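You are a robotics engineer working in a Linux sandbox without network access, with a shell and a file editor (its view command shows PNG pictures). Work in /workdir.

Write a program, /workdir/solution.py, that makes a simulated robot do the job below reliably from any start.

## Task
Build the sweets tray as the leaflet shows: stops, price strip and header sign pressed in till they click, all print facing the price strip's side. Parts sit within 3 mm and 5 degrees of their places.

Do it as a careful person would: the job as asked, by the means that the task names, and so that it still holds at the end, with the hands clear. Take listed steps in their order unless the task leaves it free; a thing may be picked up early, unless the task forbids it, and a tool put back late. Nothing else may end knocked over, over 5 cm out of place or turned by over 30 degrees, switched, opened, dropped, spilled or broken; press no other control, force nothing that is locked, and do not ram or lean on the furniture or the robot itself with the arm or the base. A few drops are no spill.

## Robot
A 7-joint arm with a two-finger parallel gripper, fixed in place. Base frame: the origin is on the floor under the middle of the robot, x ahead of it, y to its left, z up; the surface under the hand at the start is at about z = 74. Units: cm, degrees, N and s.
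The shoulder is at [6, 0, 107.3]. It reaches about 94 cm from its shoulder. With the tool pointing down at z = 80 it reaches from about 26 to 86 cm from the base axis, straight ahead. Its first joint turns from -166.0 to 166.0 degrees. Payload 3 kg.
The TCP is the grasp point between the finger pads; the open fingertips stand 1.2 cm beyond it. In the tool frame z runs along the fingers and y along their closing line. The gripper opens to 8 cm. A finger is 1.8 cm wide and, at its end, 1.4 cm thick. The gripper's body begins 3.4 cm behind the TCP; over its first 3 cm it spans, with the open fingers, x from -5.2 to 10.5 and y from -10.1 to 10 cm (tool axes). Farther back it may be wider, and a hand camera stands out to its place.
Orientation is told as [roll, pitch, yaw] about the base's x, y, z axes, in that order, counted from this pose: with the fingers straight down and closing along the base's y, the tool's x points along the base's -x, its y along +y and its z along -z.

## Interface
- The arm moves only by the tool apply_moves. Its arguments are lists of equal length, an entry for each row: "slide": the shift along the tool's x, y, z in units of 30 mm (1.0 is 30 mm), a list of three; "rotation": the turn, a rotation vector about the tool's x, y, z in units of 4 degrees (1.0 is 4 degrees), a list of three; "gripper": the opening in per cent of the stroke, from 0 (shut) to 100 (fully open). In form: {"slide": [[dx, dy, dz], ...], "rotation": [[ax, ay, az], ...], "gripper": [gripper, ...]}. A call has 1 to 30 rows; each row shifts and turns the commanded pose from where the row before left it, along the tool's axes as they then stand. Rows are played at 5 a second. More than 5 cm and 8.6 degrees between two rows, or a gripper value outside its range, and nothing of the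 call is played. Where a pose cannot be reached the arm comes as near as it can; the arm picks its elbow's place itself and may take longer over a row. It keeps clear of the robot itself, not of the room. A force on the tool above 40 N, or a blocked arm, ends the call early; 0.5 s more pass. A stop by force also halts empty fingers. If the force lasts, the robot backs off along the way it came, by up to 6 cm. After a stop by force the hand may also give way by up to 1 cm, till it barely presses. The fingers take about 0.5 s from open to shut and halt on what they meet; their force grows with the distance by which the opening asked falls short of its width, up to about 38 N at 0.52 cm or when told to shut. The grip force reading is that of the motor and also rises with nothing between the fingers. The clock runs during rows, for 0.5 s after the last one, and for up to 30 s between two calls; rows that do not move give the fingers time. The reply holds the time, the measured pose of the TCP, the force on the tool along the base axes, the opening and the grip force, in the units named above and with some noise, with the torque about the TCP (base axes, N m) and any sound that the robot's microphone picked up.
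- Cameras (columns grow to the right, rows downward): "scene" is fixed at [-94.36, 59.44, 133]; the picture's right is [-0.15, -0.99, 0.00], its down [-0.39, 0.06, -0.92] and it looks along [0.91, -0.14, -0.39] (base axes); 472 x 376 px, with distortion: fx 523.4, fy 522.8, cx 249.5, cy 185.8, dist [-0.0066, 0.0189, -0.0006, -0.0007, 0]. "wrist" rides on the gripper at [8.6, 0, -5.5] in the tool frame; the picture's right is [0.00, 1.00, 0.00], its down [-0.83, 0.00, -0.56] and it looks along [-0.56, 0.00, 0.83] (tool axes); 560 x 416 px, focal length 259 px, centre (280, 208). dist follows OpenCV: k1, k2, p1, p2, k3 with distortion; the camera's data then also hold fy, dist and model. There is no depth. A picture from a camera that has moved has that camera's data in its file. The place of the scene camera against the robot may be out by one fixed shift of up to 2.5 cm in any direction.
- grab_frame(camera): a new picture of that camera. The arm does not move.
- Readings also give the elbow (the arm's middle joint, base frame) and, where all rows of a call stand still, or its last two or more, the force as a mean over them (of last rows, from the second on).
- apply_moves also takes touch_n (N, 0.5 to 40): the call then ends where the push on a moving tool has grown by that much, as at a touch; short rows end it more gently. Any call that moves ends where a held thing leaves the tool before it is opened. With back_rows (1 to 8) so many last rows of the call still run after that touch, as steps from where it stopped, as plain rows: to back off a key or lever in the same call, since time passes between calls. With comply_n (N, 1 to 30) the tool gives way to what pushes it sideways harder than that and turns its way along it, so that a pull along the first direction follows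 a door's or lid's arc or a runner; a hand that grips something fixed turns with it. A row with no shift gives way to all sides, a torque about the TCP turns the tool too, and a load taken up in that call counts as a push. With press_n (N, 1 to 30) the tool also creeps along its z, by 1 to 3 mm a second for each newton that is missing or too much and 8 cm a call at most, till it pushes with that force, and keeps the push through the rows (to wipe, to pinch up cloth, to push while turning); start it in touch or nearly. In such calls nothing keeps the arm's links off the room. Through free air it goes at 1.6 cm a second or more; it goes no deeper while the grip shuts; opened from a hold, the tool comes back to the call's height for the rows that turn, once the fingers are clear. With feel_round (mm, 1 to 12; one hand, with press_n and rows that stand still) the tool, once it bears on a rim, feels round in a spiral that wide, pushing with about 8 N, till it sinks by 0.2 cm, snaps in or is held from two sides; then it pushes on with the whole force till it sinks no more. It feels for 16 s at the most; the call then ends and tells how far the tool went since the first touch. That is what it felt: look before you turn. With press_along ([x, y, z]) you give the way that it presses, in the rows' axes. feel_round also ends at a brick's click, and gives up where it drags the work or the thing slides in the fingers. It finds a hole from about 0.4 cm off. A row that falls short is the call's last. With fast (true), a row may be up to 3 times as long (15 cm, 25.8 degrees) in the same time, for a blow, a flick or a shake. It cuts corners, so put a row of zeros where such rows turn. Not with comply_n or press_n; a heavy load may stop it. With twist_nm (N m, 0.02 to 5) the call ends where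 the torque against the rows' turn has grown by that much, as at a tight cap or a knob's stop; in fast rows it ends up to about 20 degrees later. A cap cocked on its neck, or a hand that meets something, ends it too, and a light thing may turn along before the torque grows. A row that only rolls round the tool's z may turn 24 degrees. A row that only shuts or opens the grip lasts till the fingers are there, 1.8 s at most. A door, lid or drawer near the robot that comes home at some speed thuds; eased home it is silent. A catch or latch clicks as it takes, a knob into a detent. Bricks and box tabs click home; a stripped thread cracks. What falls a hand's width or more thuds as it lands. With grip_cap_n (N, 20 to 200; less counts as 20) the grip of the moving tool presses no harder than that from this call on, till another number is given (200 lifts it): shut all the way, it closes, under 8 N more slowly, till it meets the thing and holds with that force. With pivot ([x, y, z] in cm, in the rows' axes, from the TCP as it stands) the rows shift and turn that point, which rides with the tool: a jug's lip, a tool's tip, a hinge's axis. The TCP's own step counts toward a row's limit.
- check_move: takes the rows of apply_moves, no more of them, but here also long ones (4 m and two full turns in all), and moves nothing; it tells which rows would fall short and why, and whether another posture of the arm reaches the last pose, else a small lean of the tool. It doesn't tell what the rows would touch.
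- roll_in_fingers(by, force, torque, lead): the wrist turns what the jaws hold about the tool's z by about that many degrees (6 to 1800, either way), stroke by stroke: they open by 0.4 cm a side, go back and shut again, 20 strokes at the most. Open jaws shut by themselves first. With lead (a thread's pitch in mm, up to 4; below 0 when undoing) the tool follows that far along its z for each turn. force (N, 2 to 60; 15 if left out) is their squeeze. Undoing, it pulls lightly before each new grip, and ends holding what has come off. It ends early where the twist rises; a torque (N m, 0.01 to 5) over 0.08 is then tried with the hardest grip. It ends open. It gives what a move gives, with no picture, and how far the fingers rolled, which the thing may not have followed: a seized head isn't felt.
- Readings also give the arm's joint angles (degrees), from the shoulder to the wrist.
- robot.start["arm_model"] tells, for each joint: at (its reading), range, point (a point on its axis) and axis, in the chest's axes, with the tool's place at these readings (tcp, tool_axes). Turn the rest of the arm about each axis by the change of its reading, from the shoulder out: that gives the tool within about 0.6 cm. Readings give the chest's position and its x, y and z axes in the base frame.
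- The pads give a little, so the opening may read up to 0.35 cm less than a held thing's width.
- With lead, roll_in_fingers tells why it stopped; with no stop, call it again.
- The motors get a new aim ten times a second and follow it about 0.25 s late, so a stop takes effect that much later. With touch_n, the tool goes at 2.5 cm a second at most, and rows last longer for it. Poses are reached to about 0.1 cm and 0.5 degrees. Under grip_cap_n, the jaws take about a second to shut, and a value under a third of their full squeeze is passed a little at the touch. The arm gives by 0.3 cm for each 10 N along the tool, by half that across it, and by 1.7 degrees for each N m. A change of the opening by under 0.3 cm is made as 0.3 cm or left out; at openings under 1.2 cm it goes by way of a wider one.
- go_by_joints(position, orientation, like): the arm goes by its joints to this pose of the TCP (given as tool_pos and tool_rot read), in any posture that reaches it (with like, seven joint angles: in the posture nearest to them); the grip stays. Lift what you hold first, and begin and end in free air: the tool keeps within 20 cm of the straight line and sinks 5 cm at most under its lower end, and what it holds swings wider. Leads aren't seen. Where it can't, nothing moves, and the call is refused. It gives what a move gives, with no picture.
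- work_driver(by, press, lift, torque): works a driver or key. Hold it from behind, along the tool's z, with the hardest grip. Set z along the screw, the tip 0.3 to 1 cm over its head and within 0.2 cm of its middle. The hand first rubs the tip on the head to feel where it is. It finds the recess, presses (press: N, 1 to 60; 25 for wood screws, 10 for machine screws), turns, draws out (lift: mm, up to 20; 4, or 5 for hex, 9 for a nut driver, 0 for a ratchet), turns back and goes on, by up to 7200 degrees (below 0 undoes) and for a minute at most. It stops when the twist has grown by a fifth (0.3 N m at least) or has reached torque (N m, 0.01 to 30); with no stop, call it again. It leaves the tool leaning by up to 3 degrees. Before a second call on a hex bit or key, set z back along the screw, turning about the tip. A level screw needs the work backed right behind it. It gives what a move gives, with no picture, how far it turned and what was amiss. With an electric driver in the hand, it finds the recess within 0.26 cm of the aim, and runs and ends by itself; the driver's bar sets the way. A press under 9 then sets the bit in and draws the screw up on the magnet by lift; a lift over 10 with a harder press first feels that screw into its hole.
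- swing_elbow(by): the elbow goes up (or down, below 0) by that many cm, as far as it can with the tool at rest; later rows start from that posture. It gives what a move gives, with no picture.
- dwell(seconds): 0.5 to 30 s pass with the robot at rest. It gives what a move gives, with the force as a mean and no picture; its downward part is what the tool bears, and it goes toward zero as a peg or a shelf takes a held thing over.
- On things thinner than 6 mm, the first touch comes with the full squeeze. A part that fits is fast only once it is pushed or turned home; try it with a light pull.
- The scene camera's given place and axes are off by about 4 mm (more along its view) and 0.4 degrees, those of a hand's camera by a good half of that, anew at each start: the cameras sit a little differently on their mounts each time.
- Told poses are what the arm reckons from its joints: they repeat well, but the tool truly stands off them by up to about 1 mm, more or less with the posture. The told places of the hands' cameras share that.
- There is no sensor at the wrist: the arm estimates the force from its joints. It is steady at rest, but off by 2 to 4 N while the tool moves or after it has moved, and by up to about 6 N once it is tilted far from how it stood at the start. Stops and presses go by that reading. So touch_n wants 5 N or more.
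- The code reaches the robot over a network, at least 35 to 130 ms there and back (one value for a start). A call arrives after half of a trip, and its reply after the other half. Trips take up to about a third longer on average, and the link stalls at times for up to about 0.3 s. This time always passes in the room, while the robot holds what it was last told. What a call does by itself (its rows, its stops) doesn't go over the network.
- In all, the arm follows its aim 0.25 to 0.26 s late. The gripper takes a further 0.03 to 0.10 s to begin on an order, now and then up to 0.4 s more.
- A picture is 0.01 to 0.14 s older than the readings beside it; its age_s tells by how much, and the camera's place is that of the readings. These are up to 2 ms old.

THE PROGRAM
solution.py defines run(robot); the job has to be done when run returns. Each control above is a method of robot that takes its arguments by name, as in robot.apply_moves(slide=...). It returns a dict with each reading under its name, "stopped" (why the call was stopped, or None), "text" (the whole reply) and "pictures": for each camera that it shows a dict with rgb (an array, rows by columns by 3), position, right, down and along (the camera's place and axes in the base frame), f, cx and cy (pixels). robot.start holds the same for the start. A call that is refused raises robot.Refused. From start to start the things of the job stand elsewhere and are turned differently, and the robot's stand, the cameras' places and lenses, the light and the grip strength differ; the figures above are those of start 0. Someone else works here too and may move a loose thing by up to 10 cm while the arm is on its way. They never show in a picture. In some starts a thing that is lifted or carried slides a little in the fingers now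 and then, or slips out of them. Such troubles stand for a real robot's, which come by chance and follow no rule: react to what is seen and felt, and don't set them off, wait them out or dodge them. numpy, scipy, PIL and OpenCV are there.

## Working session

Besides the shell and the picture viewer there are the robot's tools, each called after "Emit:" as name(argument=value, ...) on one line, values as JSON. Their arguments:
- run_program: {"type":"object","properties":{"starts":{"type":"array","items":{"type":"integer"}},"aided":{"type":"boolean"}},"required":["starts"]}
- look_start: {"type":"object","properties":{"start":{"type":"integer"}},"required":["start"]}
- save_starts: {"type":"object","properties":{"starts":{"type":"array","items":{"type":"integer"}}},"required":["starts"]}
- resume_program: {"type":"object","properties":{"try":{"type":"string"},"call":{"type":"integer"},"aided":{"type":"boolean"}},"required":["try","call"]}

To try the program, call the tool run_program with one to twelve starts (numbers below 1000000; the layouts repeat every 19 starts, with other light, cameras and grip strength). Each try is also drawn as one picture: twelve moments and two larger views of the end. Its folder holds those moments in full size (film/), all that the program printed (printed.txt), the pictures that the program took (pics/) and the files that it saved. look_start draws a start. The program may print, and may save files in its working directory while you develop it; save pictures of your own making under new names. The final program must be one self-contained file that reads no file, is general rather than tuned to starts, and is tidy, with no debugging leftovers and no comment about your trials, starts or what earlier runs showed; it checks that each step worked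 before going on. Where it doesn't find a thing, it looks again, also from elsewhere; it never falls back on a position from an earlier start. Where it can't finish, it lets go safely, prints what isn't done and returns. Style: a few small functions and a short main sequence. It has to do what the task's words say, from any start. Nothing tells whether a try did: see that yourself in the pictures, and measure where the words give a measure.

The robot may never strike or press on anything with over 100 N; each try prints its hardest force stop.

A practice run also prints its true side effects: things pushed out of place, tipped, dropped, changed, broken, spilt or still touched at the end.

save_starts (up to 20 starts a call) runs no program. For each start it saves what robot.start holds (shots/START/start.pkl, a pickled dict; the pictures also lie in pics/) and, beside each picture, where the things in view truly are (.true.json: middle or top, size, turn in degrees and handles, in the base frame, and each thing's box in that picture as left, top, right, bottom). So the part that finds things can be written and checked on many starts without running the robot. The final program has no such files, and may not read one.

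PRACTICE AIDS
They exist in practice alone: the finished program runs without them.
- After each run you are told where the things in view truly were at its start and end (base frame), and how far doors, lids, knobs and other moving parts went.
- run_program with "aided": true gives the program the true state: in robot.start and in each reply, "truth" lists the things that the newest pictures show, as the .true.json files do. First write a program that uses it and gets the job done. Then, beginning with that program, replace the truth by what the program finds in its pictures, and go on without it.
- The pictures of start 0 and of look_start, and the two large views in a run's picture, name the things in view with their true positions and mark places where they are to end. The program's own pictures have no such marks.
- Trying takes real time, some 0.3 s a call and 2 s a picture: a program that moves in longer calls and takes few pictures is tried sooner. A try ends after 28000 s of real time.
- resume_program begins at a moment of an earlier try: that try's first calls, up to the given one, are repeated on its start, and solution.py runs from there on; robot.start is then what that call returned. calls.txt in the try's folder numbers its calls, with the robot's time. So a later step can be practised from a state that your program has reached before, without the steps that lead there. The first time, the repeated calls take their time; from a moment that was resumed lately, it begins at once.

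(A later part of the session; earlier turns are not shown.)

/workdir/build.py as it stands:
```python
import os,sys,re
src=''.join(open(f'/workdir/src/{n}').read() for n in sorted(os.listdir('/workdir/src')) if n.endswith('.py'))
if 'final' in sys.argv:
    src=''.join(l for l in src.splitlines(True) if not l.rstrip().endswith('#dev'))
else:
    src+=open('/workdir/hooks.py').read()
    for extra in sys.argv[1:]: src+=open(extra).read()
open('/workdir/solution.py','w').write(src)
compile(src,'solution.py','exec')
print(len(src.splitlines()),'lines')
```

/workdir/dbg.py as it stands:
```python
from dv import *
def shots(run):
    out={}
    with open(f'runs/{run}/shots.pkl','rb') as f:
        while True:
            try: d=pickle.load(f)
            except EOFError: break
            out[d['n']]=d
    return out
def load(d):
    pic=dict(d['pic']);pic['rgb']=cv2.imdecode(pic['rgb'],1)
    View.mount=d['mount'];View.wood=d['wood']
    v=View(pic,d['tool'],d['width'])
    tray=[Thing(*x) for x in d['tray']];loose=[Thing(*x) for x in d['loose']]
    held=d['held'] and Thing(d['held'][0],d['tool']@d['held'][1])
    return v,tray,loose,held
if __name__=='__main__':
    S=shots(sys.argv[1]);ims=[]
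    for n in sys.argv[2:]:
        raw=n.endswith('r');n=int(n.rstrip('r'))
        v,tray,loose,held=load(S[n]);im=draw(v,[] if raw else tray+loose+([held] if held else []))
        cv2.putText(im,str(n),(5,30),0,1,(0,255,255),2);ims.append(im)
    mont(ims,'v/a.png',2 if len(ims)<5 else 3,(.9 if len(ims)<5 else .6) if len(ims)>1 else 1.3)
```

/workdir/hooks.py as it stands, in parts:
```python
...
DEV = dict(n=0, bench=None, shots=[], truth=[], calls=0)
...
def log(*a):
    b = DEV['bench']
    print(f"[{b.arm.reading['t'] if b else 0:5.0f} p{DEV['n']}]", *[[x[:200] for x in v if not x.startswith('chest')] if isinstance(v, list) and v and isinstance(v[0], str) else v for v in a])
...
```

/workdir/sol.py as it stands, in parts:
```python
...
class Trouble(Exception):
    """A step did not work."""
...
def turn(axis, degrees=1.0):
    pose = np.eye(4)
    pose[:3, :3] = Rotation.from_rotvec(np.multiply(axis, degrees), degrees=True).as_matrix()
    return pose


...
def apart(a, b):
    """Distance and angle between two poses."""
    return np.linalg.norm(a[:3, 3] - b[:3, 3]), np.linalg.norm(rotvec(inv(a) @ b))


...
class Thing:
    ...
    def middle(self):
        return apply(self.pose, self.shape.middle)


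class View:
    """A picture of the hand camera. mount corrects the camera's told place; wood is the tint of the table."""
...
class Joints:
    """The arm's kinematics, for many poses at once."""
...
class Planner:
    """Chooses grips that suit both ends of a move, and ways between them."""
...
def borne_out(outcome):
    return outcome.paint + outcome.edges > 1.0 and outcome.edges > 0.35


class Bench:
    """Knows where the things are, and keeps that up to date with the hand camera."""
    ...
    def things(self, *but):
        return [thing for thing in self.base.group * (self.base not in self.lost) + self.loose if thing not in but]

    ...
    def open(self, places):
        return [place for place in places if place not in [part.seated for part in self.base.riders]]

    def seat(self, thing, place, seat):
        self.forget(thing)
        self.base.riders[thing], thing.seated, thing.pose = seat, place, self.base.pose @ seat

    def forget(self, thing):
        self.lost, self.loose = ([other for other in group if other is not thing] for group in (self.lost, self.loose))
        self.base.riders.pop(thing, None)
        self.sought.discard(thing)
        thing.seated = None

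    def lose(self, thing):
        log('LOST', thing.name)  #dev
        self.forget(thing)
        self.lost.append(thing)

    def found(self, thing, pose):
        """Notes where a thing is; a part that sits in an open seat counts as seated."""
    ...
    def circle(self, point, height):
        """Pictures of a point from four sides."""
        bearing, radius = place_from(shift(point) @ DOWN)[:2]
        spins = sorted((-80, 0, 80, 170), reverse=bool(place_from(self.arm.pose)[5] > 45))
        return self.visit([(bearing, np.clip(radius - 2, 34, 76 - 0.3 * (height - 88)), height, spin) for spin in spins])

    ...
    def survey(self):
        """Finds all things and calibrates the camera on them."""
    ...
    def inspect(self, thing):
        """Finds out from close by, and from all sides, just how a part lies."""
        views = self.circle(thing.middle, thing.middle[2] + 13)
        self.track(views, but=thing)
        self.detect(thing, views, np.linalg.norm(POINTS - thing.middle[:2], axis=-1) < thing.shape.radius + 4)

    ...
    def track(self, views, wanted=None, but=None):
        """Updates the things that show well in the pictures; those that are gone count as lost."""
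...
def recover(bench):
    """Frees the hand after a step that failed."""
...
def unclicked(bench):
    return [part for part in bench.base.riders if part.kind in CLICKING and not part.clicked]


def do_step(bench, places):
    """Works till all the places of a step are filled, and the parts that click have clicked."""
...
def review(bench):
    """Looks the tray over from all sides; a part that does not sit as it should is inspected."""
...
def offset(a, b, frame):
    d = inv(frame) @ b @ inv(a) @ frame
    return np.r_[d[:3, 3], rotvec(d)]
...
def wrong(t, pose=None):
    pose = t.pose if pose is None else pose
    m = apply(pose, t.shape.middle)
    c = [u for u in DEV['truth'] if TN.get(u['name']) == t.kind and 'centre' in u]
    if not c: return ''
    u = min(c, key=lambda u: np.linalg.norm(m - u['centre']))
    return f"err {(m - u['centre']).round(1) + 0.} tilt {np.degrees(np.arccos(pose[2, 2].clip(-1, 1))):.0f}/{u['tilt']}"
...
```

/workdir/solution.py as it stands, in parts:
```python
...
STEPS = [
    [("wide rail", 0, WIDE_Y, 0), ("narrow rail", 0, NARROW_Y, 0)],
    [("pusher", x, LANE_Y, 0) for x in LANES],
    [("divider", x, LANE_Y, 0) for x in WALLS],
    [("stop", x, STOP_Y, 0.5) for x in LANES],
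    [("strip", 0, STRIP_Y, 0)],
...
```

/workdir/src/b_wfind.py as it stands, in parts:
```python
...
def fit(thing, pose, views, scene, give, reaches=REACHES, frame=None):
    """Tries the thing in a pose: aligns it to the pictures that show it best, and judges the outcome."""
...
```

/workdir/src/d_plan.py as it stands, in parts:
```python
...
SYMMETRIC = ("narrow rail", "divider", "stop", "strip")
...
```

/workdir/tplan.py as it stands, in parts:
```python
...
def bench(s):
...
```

```bash
cd /workdir && export OMP_NUM_THREADS=1 OPENBLAS_NUM_THREADS=1 && cat > ed.py <<'E'
def sub(f,a,b):
    f='/workdir/src/'+{'a':'a_geom','v':'b_view','w':'b_wfind','c':'c_arm','d':'d_plan','e':'e_bench','f':'f_skills'}[f]+'.py'
    s=open(f).read();assert s.count(a)==1,(f,s.count(a),a);open(f,'w').write(s.replace(a,b))
E
python - <<'E'
from ed import sub
sub('e','''        """Finds out from close by, and from all sides, just how a part lies."""
        views = self.circle(thing.middle, thing.middle[2] + 13)
        self.track(views, but=thing)
''','''        """Finds out from close by, and from all sides, just how a part lies."""
        self.lose(thing)
        views = self.circle(thing.middle, thing.middle[2] + 13)
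        self.track(views)
''')
sub('e','''    def track(self, views, wanted=None, but=None):''','''    def track(self, views, wanted=None):''')
sub('e','''self.things(but, *self.base.riders)''','''self.things(*self.base.riders)''')
sub('e','''        """Looks for a thing in the pictures, and notes it as found or lost."""''','''        """Looks for a lost thing in the pictures."""''')
sub('e','''            self.found(thing, pose)
        elif thing not in self.lost:
            self.lose(thing)
''','''            self.found(thing, pose)
''')
sub('e','''        """Whether the pictures show a seated part in its seat."""
        outcome = fit(part, part.pose, views, self.things(part), NUDGED)
        log('  check', part.name, offset(part.pose, outcome.pose, part.pose), np.array(outcome[:3]))  #dev
        return borne_out(outcome) and np.less(apart(outcome.pose, part.pose), (0.3, 4)).all()
''','''        """Whether the pictures show a seated part in its seat, and the right way round."""
        outcome, turned = (fit(part, part.pose @ turn(Z, angle), views, self.things(part), NUDGED) for angle in (0, 180))
        log('  check', part.name, offset(part.pose, outcome.pose, part.pose), np.array(outcome[:3]), np.array(turned[:3]))  #dev
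        return (borne_out(outcome) and np.less(apart(outcome.pose, part.pose), (0.3, 4)).all()
                and (part.name in SYMMETRIC or turned.paint < outcome.paint + 0.1))
''')
sub('f','''    if not sits and not thing.clicked:
        bench.forget(thing)
''','''    if not sits and not thing.clicked:
''')
sub('f','''    """Looks the tray over from all sides; a part that does not sit as it should is inspected."""''',
 '''    """Looks the tray over from all sides, inspects the parts in doubt, and tells whether all are in."""''')
sub('f','''            bench.forget(part)
            bench.inspect(part)
''','''            bench.inspect(part)
    return not bench.open(PLACES) and bench.base not in bench.lost
''')
sub('f','''        for places in STEPS:
            do_step(bench, places)
        review(bench)
        for places in STEPS:
            do_step(bench, places)
        print("The tray is built.")
    except Trouble as trouble:
        recover(bench)
        missing = [place[0] for place in bench.open(sum(STEPS, []))]
        print(f"Stopped: {trouble}. Not set in: {missing}. Not clicked: {[part.name for part in unclicked(bench)]}.")
''','''        for _ in range(3):
            for places in STEPS:
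                do_step(bench, places)
            if review(bench):
                print("The tray is built.")
                return
        raise Trouble("the tray does not pass the last look")
    except Trouble as trouble:
        print(f"Stopped: {trouble}. Not set in: {[place[0] for place in bench.open(PLACES)]}.",
              f"Not clicked: {[part.name for part in unclicked(bench)]}.")
        recover(bench)
''')
sub('e','''CLICKING = (''','''PLACES = sum(STEPS, [])
CLICKING = (''')
sub('e','self.open(sum(STEPS, []))','self.open(PLACES)')
E
python build.py; cat t2.py | head -40; sed -n 1,60p runs/011_start8/calls.txt | head -5
```

```text
1639 lines
from dbg import *
def err(t,pose,truth):
    c=[u for u in truth if TN.get(u['name'])==t.kind and 'centre' in u]
    m=apply(pose,t.shape.middle)
    u=min(c,key=lambda u:np.linalg.norm(m-u['centre'])) if c else None
    return u and (m-u['centre'],u['tilt'],round(np.degrees(np.arccos(pose[2,2].clip(-1,1)))))
def area(c,r=15): return np.hypot(*(np.indices(GRID)*CELL+(CORNER-c[:2])[:,None,None]))<r
if __name__=='__main__':
    S=shots('011_start8');V=[load(S[n])[0] for n in (152,153,154,155)];v,tray,loose,held=load(S[155])
    for t in tray[1:]:
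        t0=time.time();known=[u for u in tray+loose if u is not t];p=Thing(t.name)
        pose=detect(p,V,known,area(t.middle),True)
        print(t.name,round(time.time()-t0),pose is not None and min(([round(x,2) for x in apart(pose@f,t.pose)] for f in ([np.eye(4)]+[turn(Z,180)]*(t.kind in SYMMETRIC))),key=lambda a:a[1]))
1 5.5 s apply_moves
2 6.7 s swing_elbow
3 6.8 s grab_frame
4 8.8 s apply_moves
5 8.9 s grab_frame
```

```bash
cd /workdir && export OMP_NUM_THREADS=1 OPENBLAS_NUM_THREADS=1 && cat > tsurv.py <<'E'
from dbg import *
class R:
    start=pickle.load(open('shots/1/start.pkl','rb'))
PL=Planner(Joints(R.start));sol.Planner=lambda j:PL
for run in sys.argv[1:]:
    S=shots(run);n0=min(n for n in S if S[n]['tray'] and S[n]['tray'][0][1] is not None)
    V=[load(S[n])[0] for n in range(1,n0+4)];View.mount=np.eye(4)
    b=Bench(R);b.overview=lambda *a:V[:-4];b.circle=lambda *a:V[-4:];DEV['truth']=[t for n in range(1,n0) for t in S[n]['truth']]
    t0=time.time();b.survey();print(run,n0,round(time.time()-t0),[t.name for t in b.lost],[wrong(t) for t in b.things()])
E
python tsurv.py 011_start8 011_start12
```

```text
[    0 p0]   detect base 4 [2.58 0.97 0.64]
[    0 p0]   found base [ 47.6  40.3  75.7 -45.1   0.    0.    1. ] None err [0.4 0.1 0.2] tilt 0/0
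[    0 p0]   detect leaflet 7 [1.95 0.85 0.44]
[    0 p0]   found leaflet [ 62.4  62.5  88.3 -59.9   0.   -0.    1. ] None 
[    0 p0]   detect header 8 [2.46 0.86 0.6 ]
[    0 p0]   found header [ 76.8  32.4  79.2 -73.5  -0.    0.    1. ] None 
[    0 p0]   detect strip 7 [2.51 0.79 0.72]
[    0 p0]   found strip [ 13.   48.3  74.9 -44.9  -0.    0.    1. ] None 
[    0 p0]   detect narrow rail 6 [2.48 0.82 0.67]
[    0 p0]   found narrow rail [ 35.8  29.3  74.8 -46.7  -0.    0.    1. ] None err [0.4 0.1 0. ] tilt 0/0
[    0 p0]   detect wide rail 7 [2.65 0.93 0.72]
[    0 p0]   found wide rail [ 30.9  26.2  74.8 -47.2  -0.   -0.    1. ] None err [0.4 0.1 0. ] tilt 0/0
[    0 p0]   detect pusher 8 [2.46 0.85 0.61]
[    0 p0]   found pusher [ 74.4  -4.6  76.9 105.9  -0.   -0.    1. ] None err [ 0.5 -0.2  0. ] tilt 0/0
[    0 p0]   detect pusher 7 [2.45 0.83 0.63]
[    0 p0]   found pusher [68.8 24.3 76.9 80.8  0.  -0.   1. ] None err [0.5 0.  0. ] tilt 0/0
[    0 p0]   detect pusher 6 [2.36 0.79 0.58]
[    0 p0]   found pusher [85.   4.8 76.9 39.   0.   0.   1. ] None err [ 0.5 -0.1  0. ] tilt 0/0
[    0 p0]   detect carton 7 [1.62 0.03 0.59]
[    0 p0]   found carton [106.2  27.2  78.9 -52.7  -0.    0.    1. ] None 
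[    0 p0]   detect stop 24 [2.67 0.93 0.74]
[    0 p0]   found stop [15.3 37.7 74.5 10.2 -0.   1.  -0.1] None err [0.3 0.3 0. ] tilt 98/97
[    0 p0]   detect stop 16 [2.59 0.86 0.74]
[    0 p0]   found stop [ 11.1  58.   74.5 -83.3  -0.    1.   -0.1] None err [0.3 0.3 0. ] tilt 98/97
[    0 p0]   detect stop 8 [2.59 0.84 0.75]
[    0 p0]   found stop [31.9 73.3 74.5 58.9 -0.   1.  -0.1] None err [0.5 0.5 0. ] tilt 98/97
[    0 p0]   detect yellow tag 2 [2.56 0.87 0.69]
[    0 p0]   found yellow tag [  59.1   10.6   75.8 -174.5    0.     0.     1. ] None err [0.5 0.  0. ] tilt 0/0
[    0 p0]   detect green tag 2 [2.58 0.84 0.75]
[    0 p0]   found green tag [ 65.5  13.4  75.8 162.8  -0.   -0.    1. ] None err [ 0.3 -0.1  0. ] tilt 0/0
[    0 p0]   detect blue tag 2 [2.49 0.78 0.71]
[    0 p0]   found blue tag [73.5  7.4 75.8 51.8  0.  -0.   1. ] None err [ 0.4 -0.1  0. ] tilt 0/0
[    0 p0]   detect divider 8 [2.49 0.95 0.54]
[    0 p0]   found divider [ 27.2  50.3  77.1 103.7   0.   -0.    1. ] None err [0.4 0.2 0. ] tilt 0/0
[    0 p0]   detect divider 8 [2.46 0.86 0.61]
[    0 p0]   found divider [   6.9   47.4   77.1 -124.1   -0.    -0.     1. ] None err [0.3 0.2 0. ] tilt 0/0
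[    0 p0]   detect divider 8 [2.36 0.78 0.58]
[    0 p0]   found divider [15.7 79.1 77.1 52.8  0.  -0.   1. ] None err [0.4 0.7 0. ] tilt 0/0
[    0 p0]   detect divider 8 [2.35 0.78 0.58]
[    0 p0]   found divider [15.6 62.8 77.1 46.1  0.  -0.   1. ] None err [0.3 0.3 0. ] tilt 0/0
[    0 p0] mount [ 0.11 -0.05  0.17] [ 0.37  0.11 -0.04]
011_start8 13 14 [] ['err [0.1 0.  0.2] tilt 0/0', '', '', '', 'err [0.1 0.  0. ] tilt 0/0', 'err [0.1 0.  0. ] tilt 0/0', 'err [0.1 0.  0. ] tilt 0/0', 'err [0.1 0.  0. ] tilt 0/0', 'err [0.1 0.1 0. ] tilt 0/0', '', 'err [0.  0.1 0. ] tilt 98/97', 'err [0.  0.1 0. ] tilt 98/97', 'err [0.1 0.1 0. ] tilt 98/97', 'err [0.2 0.1 0. ] tilt 0/0', 'err [0.1 0.  0. ] tilt 0/0', 'err [0.  0.1 0. ] tilt 0/0', 'err [0.1 0.  0. ] tilt 0/0', 'err [0.1 0.  0. ] tilt 0/0', 'err [0.1 0.1 0. ] tilt 0/0', 'err [0. 0. 0.] tilt 0/0']
[    0 p0]   detect base 8 [2.57 0.97 0.61]
[    0 p0]   found base [ 71.9 -10.1  75.7 -89.7   0.   -0.    1. ] None err [ 0.1 -0.1  0.2] tilt 0/0
[    0 p0]   detect leaflet 8 [2.1  0.85 0.62]
[    0 p0]   found leaflet [100.4  -5.7  88.3 -87.    0.   -0.    1. ] None 
[    0 p0]   detect header 8 [2.53 0.86 0.67]
[    0 p0]   found header [ 87.1 -37.2  79.2 -89.8  -0.   -0.    1. ] None 
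[    0 p0]   detect strip 7 [2.3  0.75 0.56]
[    0 p0]   found strip [52.9 19.9 74.9 90.2  0.   0.   1. ] None err [-0.1 -0.1  0. ] tilt 0/0
[    0 p0]   detect narrow rail 7 [2.39 0.86 0.53]
[    0 p0]   found narrow rail [ 56.7 -10.2  74.8 -90.3   0.   -0.    1. ] None err [-0.1 -0.2  0. ] tilt 0/0
[    0 p0]   detect wide rail 7 [2.37 0.86 0.53]
[    0 p0]   found wide rail [ 50.7  -9.7  74.8 -95.    0.   -0.    1. ] None err [ 0.  -0.2  0. ] tilt 0/0
[    0 p0]   detect pusher 7 [2.45 0.81 0.64]
[    0 p0]   found pusher [ 67.2 -51.5  76.9  95.1  -0.    0.    1. ] None err [ 0.  -0.3  0. ] tilt 0/0
[    0 p0]   detect pusher 4 [2.43 0.86 0.57]
[    0 p0]   found pusher [ 64.  -36.9  76.9 -86.8   0.   -0.    1. ] None err [ 0.  -0.3  0. ] tilt 0/0
[    0 p0]   detect pusher 4 [2.39 0.89 0.5 ]
[    0 p0]   found pusher [  53.1  -50.5   76.9 -143.     0.    -0.     1. ] None err [ 0.  -0.5  0. ] tilt 0/0
[    0 p0]   detect carton 7 [1.72 0.03 0.69]
[    0 p0]   found carton [104.  -60.7  78.9 -97.9  -0.    0.    1. ] None 
[    0 p0]   detect stop 24 [2.54 0.86 0.68]
[    0 p0]   found stop [ 79.7  18.7  74.5 -76.3  -0.    1.   -0.1] None err [0.1 0.  0. ] tilt 98/97
[    0 p0]   detect stop 22 [2.46 0.84 0.62]
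[    0 p0]   found stop [  68.6   41.2   74.5 -102.    -0.     1.    -0.1] None err [0.2 0.1 0. ] tilt 98/97
[    0 p0]   detect stop 8 [2.32 0.86 0.46]
[    0 p0]   found stop [ 66.   19.8  74.5 102.4   0.    1.   -0.1] None err [ 0.1 -0.1  0. ] tilt 98/97
[    0 p0]   detect yellow tag 2 [2.37 0.81 0.56]
[    0 p0]   found yellow tag [  75.7  -30.8   75.8 -108.    -0.     0.     1. ] None err [ 0.3 -0.2  0. ] tilt 0/0
[    0 p0]   detect green tag 2 [2.34 0.81 0.53]
[    0 p0]   found green tag [ 64.7 -28.4  75.8 -18.6  -0.   -0.    1. ] None err [-0.1 -0.2  0. ] tilt 0/0
[    0 p0]   detect blue tag 2 [2.06 0.62 0.45]
[    0 p0]   found blue tag [ 50.4 -27.4  75.8  97.   -0.    0.    1. ] None err [-0.2 -0.2  0. ] tilt 0/0
[    0 p0]   detect divider 8 [2.55 0.93 0.62]
[    0 p0]   found divider [ 75.7  30.7  77.1 122.9   0.   -0.    1. ] None err [0. 0. 0.] tilt 0/0
[    0 p0]   detect divider 6 [2.45 0.91 0.54]
[    0 p0]   found divider [76.2 10.8 77.1 85.4 -0.  -0.   1. ] None err [-0.1  0.   0. ] tilt 0/0
[    0 p0]   detect divider 4 [2.45 0.94 0.53]
[    0 p0]   found divider [48.9 13.7 77.1  4.8 -0.  -0.   1. ] None err [ 0.3 -0.1  0. ] tilt 0/0
[    0 p0]   detect divider 8 [2.39 0.84 0.56]
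[    0 p0]   found divider [ 57.   23.1  77.1 175.3   0.    0.    1. ] None err [ 0.1 -0.1  0. ] tilt 0/0
[    0 p0] mount [ 0.07 -0.24  0.31] [-0.07 -0.04  0.46]
011_start12 13 14 [] ['err [-0.1 -0.1  0.2] tilt 0/0', '', '', 'err [ 0.  -0.1  0. ] tilt 0/0', 'err [-0.1 -0.1  0. ] tilt 0/0', 'err [-0.1 -0.1  0. ] tilt 0/0', 'err [-0.3 -0.2  0. ] tilt 0/0', 'err [-0.2 -0.1  0. ] tilt 0/0', 'err [-0.2 -0.1  0. ] tilt 0/0', '', 'err [ 0.  -0.1  0. ] tilt 98/97', 'err [ 0.  -0.1  0. ] tilt 98/97', 'err [ 0.  -0.1  0. ] tilt 98/97', 'err [-0.1 -0.1  0. ] tilt 0/0', 'err [-0.1 -0.2  0. ] tilt 0/0', 'err [-0.1 -0.1  0. ] tilt 0/0', 'err [ 0.  -0.1  0. ] tilt 0/0', 'err [ 0.  -0.1  0. ] tilt 0/0', 'err [ 0.  -0.1  0. ] tilt 0/0', 'err [ 0.  -0.1  0. ] tilt 0/0']
```

Emit:
run_program(starts=[0,3,4,6,7,11,13,14,15,18], aided=true)

```text
start 0: the program ran to its end; ended at 831 s after 434 calls; force stops 0; side effects: none; picture: runs/012_start0/film.png
truly, at the start (base frame, cm): display tray base middle [41.5, 49.9, 75.5], turned 135.0 degrees; narrow notched rail middle [28.2, 37.3, 74.8], turned -41.0 degrees; wide notched rail middle [22.8, 33.6, 74.8], turned 131.0 degrees; lane divider middle [26.6, 60.2, 77.1], turned -39.0 degrees; lane divider middle [29.0, 71.4, 77.1], turned -38.0 degrees; lane divider middle [14.0, 62.2, 77.1], turned 126.0 degrees; lane divider middle [21.7, 75.4, 77.1], turned 111.0 degrees; spring pusher middle [46.7, 18.9, 76.9], turned -137.0 degrees; price tag middle [60.3, 12.3, 75.8], turned -18.0 degrees; spring pusher middle [55.8, 25.9, 76.9], turned 139.0 degrees; price tag middle [38.1, 16.5, 75.8], turned 70.0 degrees; spring pusher middle [70.1, 24.6, 76.9], turned -54.0 degrees; price tag middle [35.2,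 22.0, 75.8], turned -164.0 degrees; front stop middle [11.3, 78.8, 74.5], turned -134.0 degrees; front stop middle [14.9, 51.0, 74.5], turned -176.0 degrees; front stop middle [8.3, 66.1, 74.5], turned 57.0 degrees
truly, at the end (base frame, cm): display tray base middle [41.5, 49.9, 75.5], turned 135.0 degrees; narrow notched rail middle [37.3, 45.7, 76.6], turned 135.0 degrees; wide notched rail middle [45.9, 54.3, 76.6], turned 135.0 degrees; lane divider middle [33.8, 57.1, 78.9], turned 135.0 degrees; lane divider middle [38.8, 52.1, 78.9], turned -45.0 degrees; lane divider middle [48.7, 42.2, 78.9], turned 135.0 degrees; lane divider middle [43.7, 47.2, 78.9], turned 135.0 degrees; spring pusher middle [36.3, 54.6, 78.7], turned 135.0 degrees; price tag middle [53.2, 51.7, 78.4], turned 135.0 degrees; spring pusher middle [46.2, 44.7, 78.7], turned 135.0 degrees; price tag middle [48.3, 56.7, 78.4], turned 135.0 degrees; spring pusher middle [41.2, 49.6, 78.7], turned 135.0 degrees; price tag middle [43.3, 61.7, 78.4], turned 135.0 degrees; front stop middle [41.6, 59.9, 78.6], turned 135.0 degrees; front stop middle [46.6, 55.0, 78.6], turned 135.0 degrees; front stop middle [51.5, 50.0, 78.6], turned -45.0 degrees

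start 3: the program ran to its end; ended at 573 s after 303 calls; force stops 0; side effects: none; picture: runs/012_start3/film.png
truly, at the start (base frame, cm): display tray base middle [47.2, 47.3, 75.5], turned -45.0 degrees; narrow notched rail middle [36.9, 33.3, 74.8], turned -42.0 degrees; wide notched rail middle [55.1, 26.7, 74.8], turned 44.0 degrees; lane divider middle [25.1, 84.9, 77.1], turned 22.0 degrees; lane divider middle [26.2, 53.8, 77.1], turned -71.0 degrees; lane divider middle [19.7, 60.7, 77.1], turned -70.0 degrees; lane divider middle [12.7, 47.2, 77.1], turned -121.0 degrees; spring pusher middle [77.4, 45.3, 76.9], turned -128.0 degrees; price tag middle [62.0, 3.9, 75.8], turned -129.0 degrees; spring pusher middle [59.6, 21.7, 76.9], turned -51.0 degrees; price tag middle [64.9, 10.1, 75.8], turned 108.0 degrees; spring pusher middle [69.7, 13.4, 76.9], turned 44.0 degrees; price tag middle [25.1, 36.9, 75.8], turned -85.0 degrees; front stop middle [20.0, 78.1, 74.5], turned 4.0 degrees; front stop middle [42.4, 70.5, 74.5], turned 114.0 degrees; front stop middle [32.7, 68.5, 74.5], turned 133.0 degrees
truly, at the end (base frame, cm): display tray base middle [47.2, 47.3, 75.5], turned -45.0 degrees; narrow notched rail middle [51.4, 51.5, 76.6], turned -45.0 degrees; wide notched rail middle [42.9, 43.0, 76.6], turned -45.0 degrees; lane divider middle [54.9, 40.2, 78.9], turned 135.0 degrees; lane divider middle [40.1, 54.9, 78.9], turned 135.0 degrees; lane divider middle [45.0, 50.0, 78.9], turned 135.0 degrees; lane divider middle [50.0, 45.1, 78.9], turned 135.0 degrees; spring pusher middle [52.4, 42.7, 78.7], turned -45.0 degrees; price tag middle [62.0, 3.9, 75.8], turned -129.0 degrees; spring pusher middle [42.5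, 52.5, 78.7], turned -45.0 degrees; spring pusher middle [47.5, 47.6, 78.7], turned -45.0 degrees; price tag middle [25.1, 36.9, 75.8], turned -85.0 degrees; front stop middle [25.4, 63.8, 74.5], turned 135.0 degrees; front stop middle [42.4, 70.5, 74.5], turned 114.0 degrees; front stop middle [37.2, 47.2, 78.6], turned -45.0 degrees; price strip middle [12.7, 55.2, 74.9], turned -45.0 degrees

start 4: the program ran to its end; ended at 947 s after 491 calls; force stops 0; side effects: none; picture: runs/012_start4/film.png
truly, at the start (base frame, cm): display tray base middle [60.4, 38.3, 75.5], turned -34.0 degrees; narrow notched rail middle [49.4, 24.7, 74.8], turned -41.0 degrees; wide notched rail middle [48.2, 15.9, 74.8], turned -48.0 degrees; lane divider middle [51.4, 55.7, 77.1], turned -43.0 degrees; lane divider middle [47.9, 61.9, 77.1], turned -62.0 degrees; lane divider middle [34.5, 60.6, 77.1], turned -33.0 degrees; lane divider middle [36.6, 75.5, 77.1], turned -88.0 degrees; spring pusher middle [67.0, 16.3, 76.9], turned -56.0 degrees; price tag middle [87.7, -7.2, 75.8], turned 3.0 degrees; spring pusher middle [76.9, 13.7, 76.9], turned -62.0 degrees; price tag middle [71.8, -3.7, 75.8], turned 48.0 degrees; spring pusher middle [84.5, 7.8, 76.9], turned 135.0 degrees; price tag middle [70.6, 2.8, 75.8], turned -45.0 degrees; front stop middle [36.9, 44.6, 74.5], turned 43.0 degrees; front stop middle [15.2, 64.2, 74.5], turned 60.0 degrees; front stop middle [39.4, 52.6, 74.5], turned 112.0 degrees
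truly, at the end (base frame, cm): display tray base middle [60.4, 38.3, 75.5], turned -34.0 degrees; narrow notched rail middle [63.8, 43.2, 76.6], turned 146.0 degrees; wide notched rail middle [57.0, 33.3, 76.6], turned -34.0 degrees; lane divider middle [52.0, 44.7, 78.9], turned 145.0 degrees; lane divider middle [57.8, 40.7, 78.9], turned 145.0 degrees; lane divider middle [63.6, 36.7, 78.9], turned 146.0 degrees; lane divider middle [69.3, 32.9, 78.9], turned 146.0 degrees; spring pusher middle [54.9, 42.6, 78.7], turned -34.0 degrees; price tag middle [49.3, 34.4, 78.4], turned -34.0 degrees; spring pusher middle [60.7, 38.7, 78.7], turned -34.0 degrees; price tag middle [55.0, 30.4, 78.4], turned -35.0 degrees; spring pusher middle [66.4, 34.7, 78.7], turned -35.0 degrees; price tag middle [60.8, 26.5, 78.4], turned -35.0 degrees; front stop middle [62.2, 28.5, 78.6], turned -34.0 degrees; front stop middle [50.6, 36.4, 78.6], turned -34.0 degrees; front stop middle [56.4, 32.5, 78.6], turned 146.0 degrees

start 6: the program crashed; ended at 704 s after 370 calls; force stops 1, the hardest at 40 N; side effects: none; picture: runs/012_start6/film.png
truly, at the start (base frame, cm): display tray base middle [50.8, 43.7, 75.5], turned -45.0 degrees; narrow notched rail middle [40.1, 33.0, 74.8], turned -48.0 degrees; wide notched rail middle [35.0, 29.8, 74.8], turned -42.0 degrees; lane divider middle [39.5, 62.7, 77.1], turned -74.0 degrees; lane divider middle [20.1, 57.2, 77.1], turned 40.0 degrees; lane divider middle [33.0, 75.8, 77.1], turned -54.0 degrees; spring pusher middle [78.9, 13.9, 76.9], turned -60.0 degrees; price tag middle [62.1, 28.1, 75.8], turned -94.0 degrees; spring pusher middle [66.9, 16.2, 76.9], turned -69.0 degrees; price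 tag middle [75.3, -3.0, 75.8], turned -107.0 degrees; spring pusher middle [51.3, 12.1, 76.9], turned -156.0 degrees; price tag middle [68.3, 33.6, 75.8], turned -146.0 degrees; front stop middle [33.7, 52.5, 74.5], turned -39.0 degrees; front stop middle [13.7, 67.5, 74.5], turned -72.0 degrees; front stop middle [27.9, 58.6, 74.5], turned 152.0 degrees; price strip middle [16.2, 50.1, 74.9], turned -54.0 degrees
truly, at the end (base frame, cm): display tray base middle [50.8, 43.7, 75.5], turned -45.0 degrees; narrow notched rail middle [54.9, 47.9, 76.6], turned 135.0 degrees; wide notched rail middle [46.4, 39.4, 76.6], turned -45.0 degrees; lane divider middle [43.6, 51.4, 78.9], turned -45.0 degrees; lane divider middle [48.6, 46.5, 78.9], turned -45.0 degrees; lane divider middle [58.5, 36.6, 78.9], turned -45.0 degrees; lane divider middle [53.5, 41.6, 78.9], turned -45.0 degrees; spring pusher middle [46.1, 49.0, 78.7], turned -45.0 degrees; price tag middle [62.1, 28.1, 75.8], turned -94.0 degrees; spring pusher middle [56.0, 39.1, 78.7], turned -45.0 degrees; price tag middle [75.3, -3.0, 75.8], turned -107.0 degrees; spring pusher middle [51.1, 44.0, 78.7], turned -45.0 degrees; price tag middle [68.3, 33.6, 75.8], turned -146.0 degrees; front stop middle [25.3, 65.0, 76.3], turned -89.0 degrees; front stop middle [45.7, 38.7, 78.6], turned -45.0 degrees; front stop middle [40.8, 43.7, 78.6], turned -45.0 degrees
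                         
                                                                                                   
                                                                                                   
                                                                                                   
                                                                                                   
                                                                                                   
                                                                                                   
                                                                                                   
                                                                                                   
                                                                                                   
                                                                                                   
                                                                                                   
                                                                                                   
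                                                                                                   
Traceback (most recent call last):
  File "solution.py", line 1636, in run
    _run(robot)
    ~~~~^^^^^^^
  File "solution.py", line 1589, in run
    do_step(bench, places)
    ~~~~~~~^^^^^^^^^^^^^^^
  File "solution.py", line 1561, in do_step
    advance(bench, bench.open(places))
    ~~~~~~~^^^^^^^^^^^^^^^^^^^^^^^^^^^
  File "solution.py", line 1534, in advance
    log('MOVE', thing.name, told(thing), 'cost', round(move.cost, 1), 'grip', grips.poses[move.grip][:3, 3], grips.widths[move.grip], 'lean', round(np.degrees(np.arccos(-(thing.pose @ grips.poses[move.grip])[2, 2]))), 'skew', move.skew, place if seat is not None else ('stage' if place else 'clear', move.goal[2, :3]))  #dev
                                                                                                                                              ~~~~~^^^^^^^^^^^^^^^^^^^^^^^^^^^^^^^^^^^^^^^^^^^^^^^^^^^^^^^^^^^^^^^^^^^^^
ValueError: cannot convert float NaN to integer

start 7: the program ran to its end; ended at 525 s after 296 calls; force stops 1, the hardest at 40 N; side effects: none; picture: runs/012_start7/film.png
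truly, at the start (base frame, cm): display tray base middle [54.3, 47.3, 75.5], turned -45.0 degrees; narrow notched rail middle [43.4, 37.1, 74.8], turned -41.0 degrees; wide notched rail middle [51.7, 20.0, 74.8], turned -48.0 degrees; lane divider middle [38.8, 58.7, 77.1], turned -28.0 degrees; lane divider middle [25.6, 57.5, 77.1], turned -131.0 degrees; lane divider middle [32.7, 76.8, 77.1], turned -49.0 degrees; lane divider middle [26.4, 85.3, 77.1], turned 131.0 degrees; spring pusher middle [62.5, 24.6, 76.9], turned -44.0 degrees; price tag middle [75.1, 3.2, 75.8], turned 89.0 degrees; spring pusher middle [68.1, 20.9, 76.9], turned -47.0 degrees; price tag middle [84.3, 8.7, 75.8], turned 87.0 degrees; spring pusher middle [70.9, 14.0, 76.9], turned -50.0 degrees; price tag middle [81.6, 18.6, 75.8], turned 150.0 degrees; front stop middle [27.3, 40.6, 74.5], turned 110.0 degrees; front stop middle [21.7, 50.8, 76.3], turned 137.0 degrees; front stop middle [45.8, 77.1, 74.5], turned 176.0 degrees
truly, at the end (base frame, cm): display tray base middle [54.3, 47.3, 75.5], turned -45.0 degrees; narrow notched rail middle [58.4, 51.5, 76.6], turned -45.0 degrees; wide notched rail middle [49.9, 43.0, 76.6], turned -45.0 degrees; lane divider middle [52.0, 50.1, 78.9], turned -45.0 degrees; lane divider middle [47.1, 55.1, 78.9], turned -45.0 degrees; lane divider middle [57.0, 45.1, 78.9], turned -45.0 degrees; lane divider middle [62.0, 40.2, 78.9], turned -45.0 degrees; spring pusher middle [59.5, 42.7, 78.7], turned -45.0 degrees; price tag middle [75.1, 3.2, 75.8], turned 89.0 degrees; spring pusher middle [54.6, 47.6, 78.7], turned -45.0 degrees; price tag middle [84.3, 8.7, 75.8], turned 87.0 degrees; spring pusher middle [49.6, 52.5, 78.7], turned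 -45.0 degrees; price tag middle [81.6, 18.6, 75.8], turned 150.0 degrees; front stop middle [49.2, 42.3, 78.6], turned -45.0 degrees; front stop middle [44.3, 47.2, 78.6], turned 135.0 degrees; front stop middle [44.8, 77.4, 74.5], turned -155.0 degrees

start 11: the program ran to its end; ended at 1021 s after 519 calls; force stops 0; side effects: none; picture: runs/012_start11/film.png
truly, at the start (base frame, cm): display tray base middle [54.3, 47.3, 75.5], turned -45.0 degrees; narrow notched rail middle [43.7, 36.6, 74.8], turned -45.0 degrees; wide notched rail middle [44.3, 28.8, 74.8], turned -47.0 degrees; lane divider middle [32.0, 57.1, 77.1], turned -51.0 degrees; lane divider middle [19.5, 60.4, 77.1], turned -14.0 degrees; lane divider middle [30.3, 69.5, 77.1], turned -37.0 degrees; lane divider middle [30.4, 79.3, 77.1], turned 152.0 degrees; spring pusher middle [63.1, 29.5, 76.9], turned -43.0 degrees; price tag middle [64.6, 11.6, 75.8], turned -42.0 degrees; spring pusher middle [74.2, 26.9, 76.9], turned 144.0 degrees; price tag middle [91.6, 23.8, 75.8], turned -103.0 degrees; spring pusher middle [74.5, 16.5, 76.9], turned -48.0 degrees; price tag middle [82.6, 8.7, 75.8], turned 48.0 degrees; front stop middle [46.4, 69.5, 74.5], turned 154.0 degrees; front stop middle [40.9, 75.3, 74.5], turned 95.0 degrees; front stop middle [32.4, 48.5, 74.5], turned -153.0 degrees
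truly, at the end (base frame, cm): display tray base middle [54.3, 47.3, 75.5], turned -45.0 degrees; narrow notched rail middle [58.4, 51.5, 76.6], turned -45.0 degrees; wide notched rail middle [50.0, 42.9, 76.6], turned -45.0 degrees; lane divider middle [57.0, 45.1, 78.9], turned 136.0 degrees; lane divider middle [47.1, 55.0, 78.9], turned 135.0 degrees; lane divider middle [52.1, 50.0, 78.9], turned 135.0 degrees; lane divider middle [62.0, 40.1, 78.9], turned -45.0 degrees; spring pusher middle [49.6, 52.5, 78.7], turned -45.0 degrees; price tag middle [42.6, 45.5, 78.5], turned -45.0 degrees; spring pusher middle [59.5, 42.6, 78.7], turned -44.0 degrees; price tag middle [47.6, 40.5, 78.5], turned -45.0 degrees; spring pusher middle [54.5, 47.6, 78.7], turned -44.0 degrees; price tag middle [52.6, 35.5, 78.5], turned -45.0 degrees; front stop middle [44.3, 47.1, 78.6], turned -44.0 degrees; front stop middle [54.3, 37.2, 78.6], turned -45.0 degrees; front stop middle [49.3, 42.2, 78.6], turned -45.0 degrees

start 13: the program ran to its end; ended at 244 s after 139 calls; force stops 0; side effects: none; picture: runs/012_start13/film.png
truly, at the start (base frame, cm): display tray base middle [54.3, 40.2, 75.5], turned -45.0 degrees; narrow notched rail middle [40.4, 54.6, 74.8], turned -142.0 degrees; wide notched rail middle [45.7, 22.8, 74.8], turned -31.0 degrees; lane divider middle [24.9, 48.6, 77.1], turned 128.0 degrees; lane divider middle [35.3, 58.9, 77.1], turned -50.0 degrees; lane divider middle [30.3, 65.7, 77.1], turned -11.0 degrees; lane divider middle [25.5, 77.0, 77.1], turned 145.0 degrees; spring pusher middle [88.6, 30.6, 76.9], turned 124.0 degrees; price tag middle [57.1, 7.1, 75.8], turned -67.0 degrees; spring pusher middle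 [74.7, 6.3, 76.9], turned 155.0 degrees; price tag middle [83.4, 13.3, 75.8], turned -178.0 degrees; spring pusher middle [66.9, 19.9, 76.9], turned -130.0 degrees; price tag middle [65.4, 10.4, 75.8], turned 168.0 degrees; front stop middle [12.9, 68.3, 74.5], turned 171.0 degrees; front stop middle [43.2, 68.2, 74.5], turned -90.0 degrees; price strip middle [15.8, 43.9, 74.9], turned -46.0 degrees
truly, at the end (base frame, cm): display tray base middle [54.3, 40.2, 75.5], turned -45.0 degrees; narrow notched rail middle [58.4, 44.4, 76.6], turned -45.0 degrees; wide notched rail middle [49.9, 35.9, 76.6], turned -45.0 degrees; lane divider middle [24.9, 48.6, 77.1], turned 128.0 degrees; lane divider middle [35.3, 58.9, 77.1], turned -50.0 degrees; lane divider middle [30.3, 65.7, 77.1], turned -11.0 degrees; lane divider middle [25.5, 77.0, 77.1], turned 145.0 degrees; spring pusher middle [95.0, 34.3, 76.9], turned 124.0 degrees; price tag middle [57.1, 7.1, 75.8], turned -67.0 degrees; spring pusher middle [49.7, 45.5, 78.7], turned -45.0 degrees; price tag middle [83.4, 13.3, 75.8], turned -178.0 degrees; spring pusher middle [54.6, 40.5, 78.7], turned -45.0 degrees; price tag middle [65.4, 10.4, 75.8], turned 168.0 degrees; front stop middle [12.9, 68.3, 74.5], turned 171.0 degrees; front stop middle [19.5, 60.8, 74.5], turned 61.0 degrees; front stop middle [43.2, 68.2, 74.5], turned -90.0 degrees

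start 14: the program ran to its end; ended at 934 s after 493 calls; force stops 0; side effects: none; picture: runs/012_start14/film.png
truly, at the start (base frame, cm): display tray base middle [47.2, 40.2, 75.5], turned -45.0 degrees; narrow notched rail middle [36.8, 29.5, 74.8], turned -44.0 degrees; wide notched rail middle [32.7, 24.5, 74.8], turned -41.0 degrees; lane divider middle [30.9, 52.7, 77.1], turned 129.0 degrees; lane divider middle [38.1, 63.1, 77.1], turned 42.0 degrees; lane divider middle [26.6, 60.2, 77.1], turned 122.0 degrees; lane divider middle [9.3, 71.9, 77.1], turned -10.0 degrees; spring pusher middle [49.1, 13.6, 76.9], turned -28.0 degrees; price tag middle [62.5, 28.5, 75.8], turned 18.0 degrees; spring pusher middle [62.6, 14.5, 76.9], turned 139.0 degrees; price tag middle [59.9, 2.1, 75.8], turned -17.0 degrees; spring pusher middle [75.5, 5.1, 76.9], turned 27.0 degrees; price tag middle [62.3, -4.8, 75.8], turned -149.0 degrees; front stop middle [28.1, 83.0, 74.5], turned 69.0 degrees; front stop middle [21.8, 68.0, 74.5], turned -10.0 degrees; front stop middle [19.0, 47.0, 74.5], turned 154.0 degrees
truly, at the end (base frame, cm): display tray base middle [47.2, 40.2, 75.5], turned -45.0 degrees; narrow notched rail middle [51.4, 44.4, 76.6], turned 135.0 degrees; wide notched rail middle [43.0, 35.8, 76.6], turned -45.0 degrees; lane divider middle [55.0, 33.1, 78.9], turned -45.0 degrees; lane divider middle [50.1, 38.1, 78.9], turned 135.0 degrees; lane divider middle [40.2, 47.9, 78.9], turned 135.0 degrees; lane divider middle [45.1, 43.0, 78.9], turned 135.0 degrees; spring pusher middle [52.5, 35.5, 78.7], turned -45.0 degrees; price tag middle [35.5, 38.3, 78.4], turned -45.0 degrees; spring pusher middle [47.5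, 40.5, 78.7], turned -45.0 degrees; price tag middle [40.4, 33.4, 78.4], turned -45.0 degrees; spring pusher middle [42.6, 45.4, 78.7], turned -45.0 degrees; price tag middle [45.5, 28.4, 78.4], turned -45.0 degrees; front stop middle [47.2, 30.2, 78.6], turned 135.0 degrees; front stop middle [42.3, 35.1, 78.6], turned 135.0 degrees; front stop middle [37.3, 40.1, 78.6], turned 135.0 degrees

start 15: the program ran to its end; ended at 874 s after 449 calls; force stops 0; side effects: none; picture: runs/012_start15/film.png
truly, at the start (base frame, cm): display tray base middle [70.2, -12.9, 75.5], turned 180.0 degrees; narrow notched rail middle [52.7, -4.3, 74.8], turned -90.0 degrees; wide notched rail middle [45.1, -8.2, 74.8], turned -85.0 degrees; lane divider middle [75.8, 9.4, 77.1], turned -12.0 degrees; lane divider middle [57.4, 18.5, 77.1], turned 20.0 degrees; lane divider middle [87.3, 29.9, 77.1], turned 170.0 degrees; lane divider middle [76.7, 25.1, 77.1], turned 126.0 degrees; spring pusher middle [61.4, -29.1, 76.9], turned 96.0 degrees; price tag middle [56.0, -51.6, 75.8], turned 114.0 degrees; spring pusher middle [59.5, -36.9, 76.9], turned 82.0 degrees; price tag middle [45.7, -29.3, 75.8], turned -105.0 degrees; spring pusher middle [68.6, -47.8, 76.9], turned 93.0 degrees; price tag middle [55.1, -45.1, 75.8], turned 115.0 degrees; front stop middle [68.0, 16.3, 74.5], turned 176.0 degrees; front stop middle [63.7, 30.1, 74.5], turned -132.0 degrees; front stop middle [66.1, 4.7, 74.5], turned 157.0 degrees
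truly, at the end (base frame, cm): display tray base middle [70.2, -12.9, 75.5], turned 180.0 degrees; narrow notched rail middle [70.2, -18.8, 76.6], turned 0.0 degrees; wide notched rail middle [70.2, -6.7, 76.6], turned 180.0 degrees; lane divider middle [73.7, -13.3, 78.9], turned -180.0 degrees; lane divider middle [80.7, -13.2, 78.9], turned -180.0 degrees; lane divider middle [59.7, -13.3, 78.9], turned 0.0 degrees; lane divider middle [66.7, -13.3, 78.9], turned 180.0 degrees; spring pusher middle [63.2, -13.3, 78.7], turned 180.0 degrees; price tag middle [77.3, -3.3, 78.4], turned 180.0 degrees; spring pusher middle [70.2, -13.3, 78.7], turned -180.0 degrees; price tag middle [70.3, -3.3, 78.4], turned 179.0 degrees; spring pusher middle [77.2, -13.4, 78.7], turned -180.0 degrees; price tag middle [63.3, -3.3, 78.4], turned 179.0 degrees; front stop middle [63.2, -5.7, 78.6], turned 0.0 degrees; front stop middle [77.2, -5.7, 78.6], turned 1.0 degrees; front stop middle [70.2, -5.7, 78.6], turned 0.0 degrees

start 18: the program ran to its end; ended at 887 s after 468 calls; force stops 0; side effects: none; picture: runs/012_start18/film.png
truly, at the start (base frame, cm): display tray base middle [40.2, 40.2, 75.5], turned -45.0 degrees; narrow notched rail middle [33.0, 25.4, 74.8], turned -41.0 degrees; wide notched rail middle [25.0, 23.6, 74.8], turned -45.0 degrees; lane divider middle [34.0, 61.9, 77.1], turned -43.0 degrees; lane divider middle [28.9, 74.1, 77.1], turned 48.0 degrees; lane divider middle [14.0, 60.7, 77.1], turned -41.0 degrees; lane divider middle [4.4, 69.2, 77.1], turned -112.0 degrees; spring pusher middle [52.6, 15.1, 76.9], turned 160.0 degrees; price tag middle [71.6, 21.3, 75.8], turned 162.0 degrees; spring pusher middle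 [70.3, 35.6, 76.9], turned -155.0 degrees; price tag middle [43.6, 10.7, 75.8], turned 122.0 degrees; spring pusher middle [63.5, 3.0, 76.9], turned 12.0 degrees; price tag middle [39.2, 7.4, 75.8], turned 125.0 degrees; front stop middle [15.4, 71.2, 74.5], turned 99.0 degrees; front stop middle [26.6, 67.6, 74.5], turned -143.0 degrees; front stop middle [9.6, 39.7, 74.5], turned -4.0 degrees
truly, at the end (base frame, cm): display tray base middle [40.2, 40.2, 75.5], turned -45.0 degrees; narrow notched rail middle [44.3, 44.4, 76.6], turned 135.0 degrees; wide notched rail middle [35.8, 35.8, 76.6], turned -45.0 degrees; lane divider middle [42.9, 38.0, 78.9], turned -45.0 degrees; lane divider middle [37.9, 42.9, 78.9], turned -45.0 degrees; lane divider middle [47.8, 33.1, 78.9], turned -45.0 degrees; lane divider middle [33.0, 47.9, 78.9], turned 135.0 degrees; spring pusher middle [45.3, 35.5, 78.7], turned -45.0 degrees; price tag middle [28.4, 38.4, 78.4], turned -45.0 degrees; spring pusher middle [40.4, 40.4, 78.7], turned -45.0 degrees; price tag middle [33.3, 33.4, 78.4], turned -45.0 degrees; spring pusher middle [35.5, 45.4, 78.7], turned -45.0 degrees; price tag middle [38.3, 28.4, 78.4], turned -45.0 degrees; front stop middle [30.1, 40.1, 78.6], turned 135.0 degrees; front stop middle [35.1, 35.1, 78.6], turned 135.0 degrees; front stop middle [40.0, 30.2, 78.6], turned 135.0 degrees
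```

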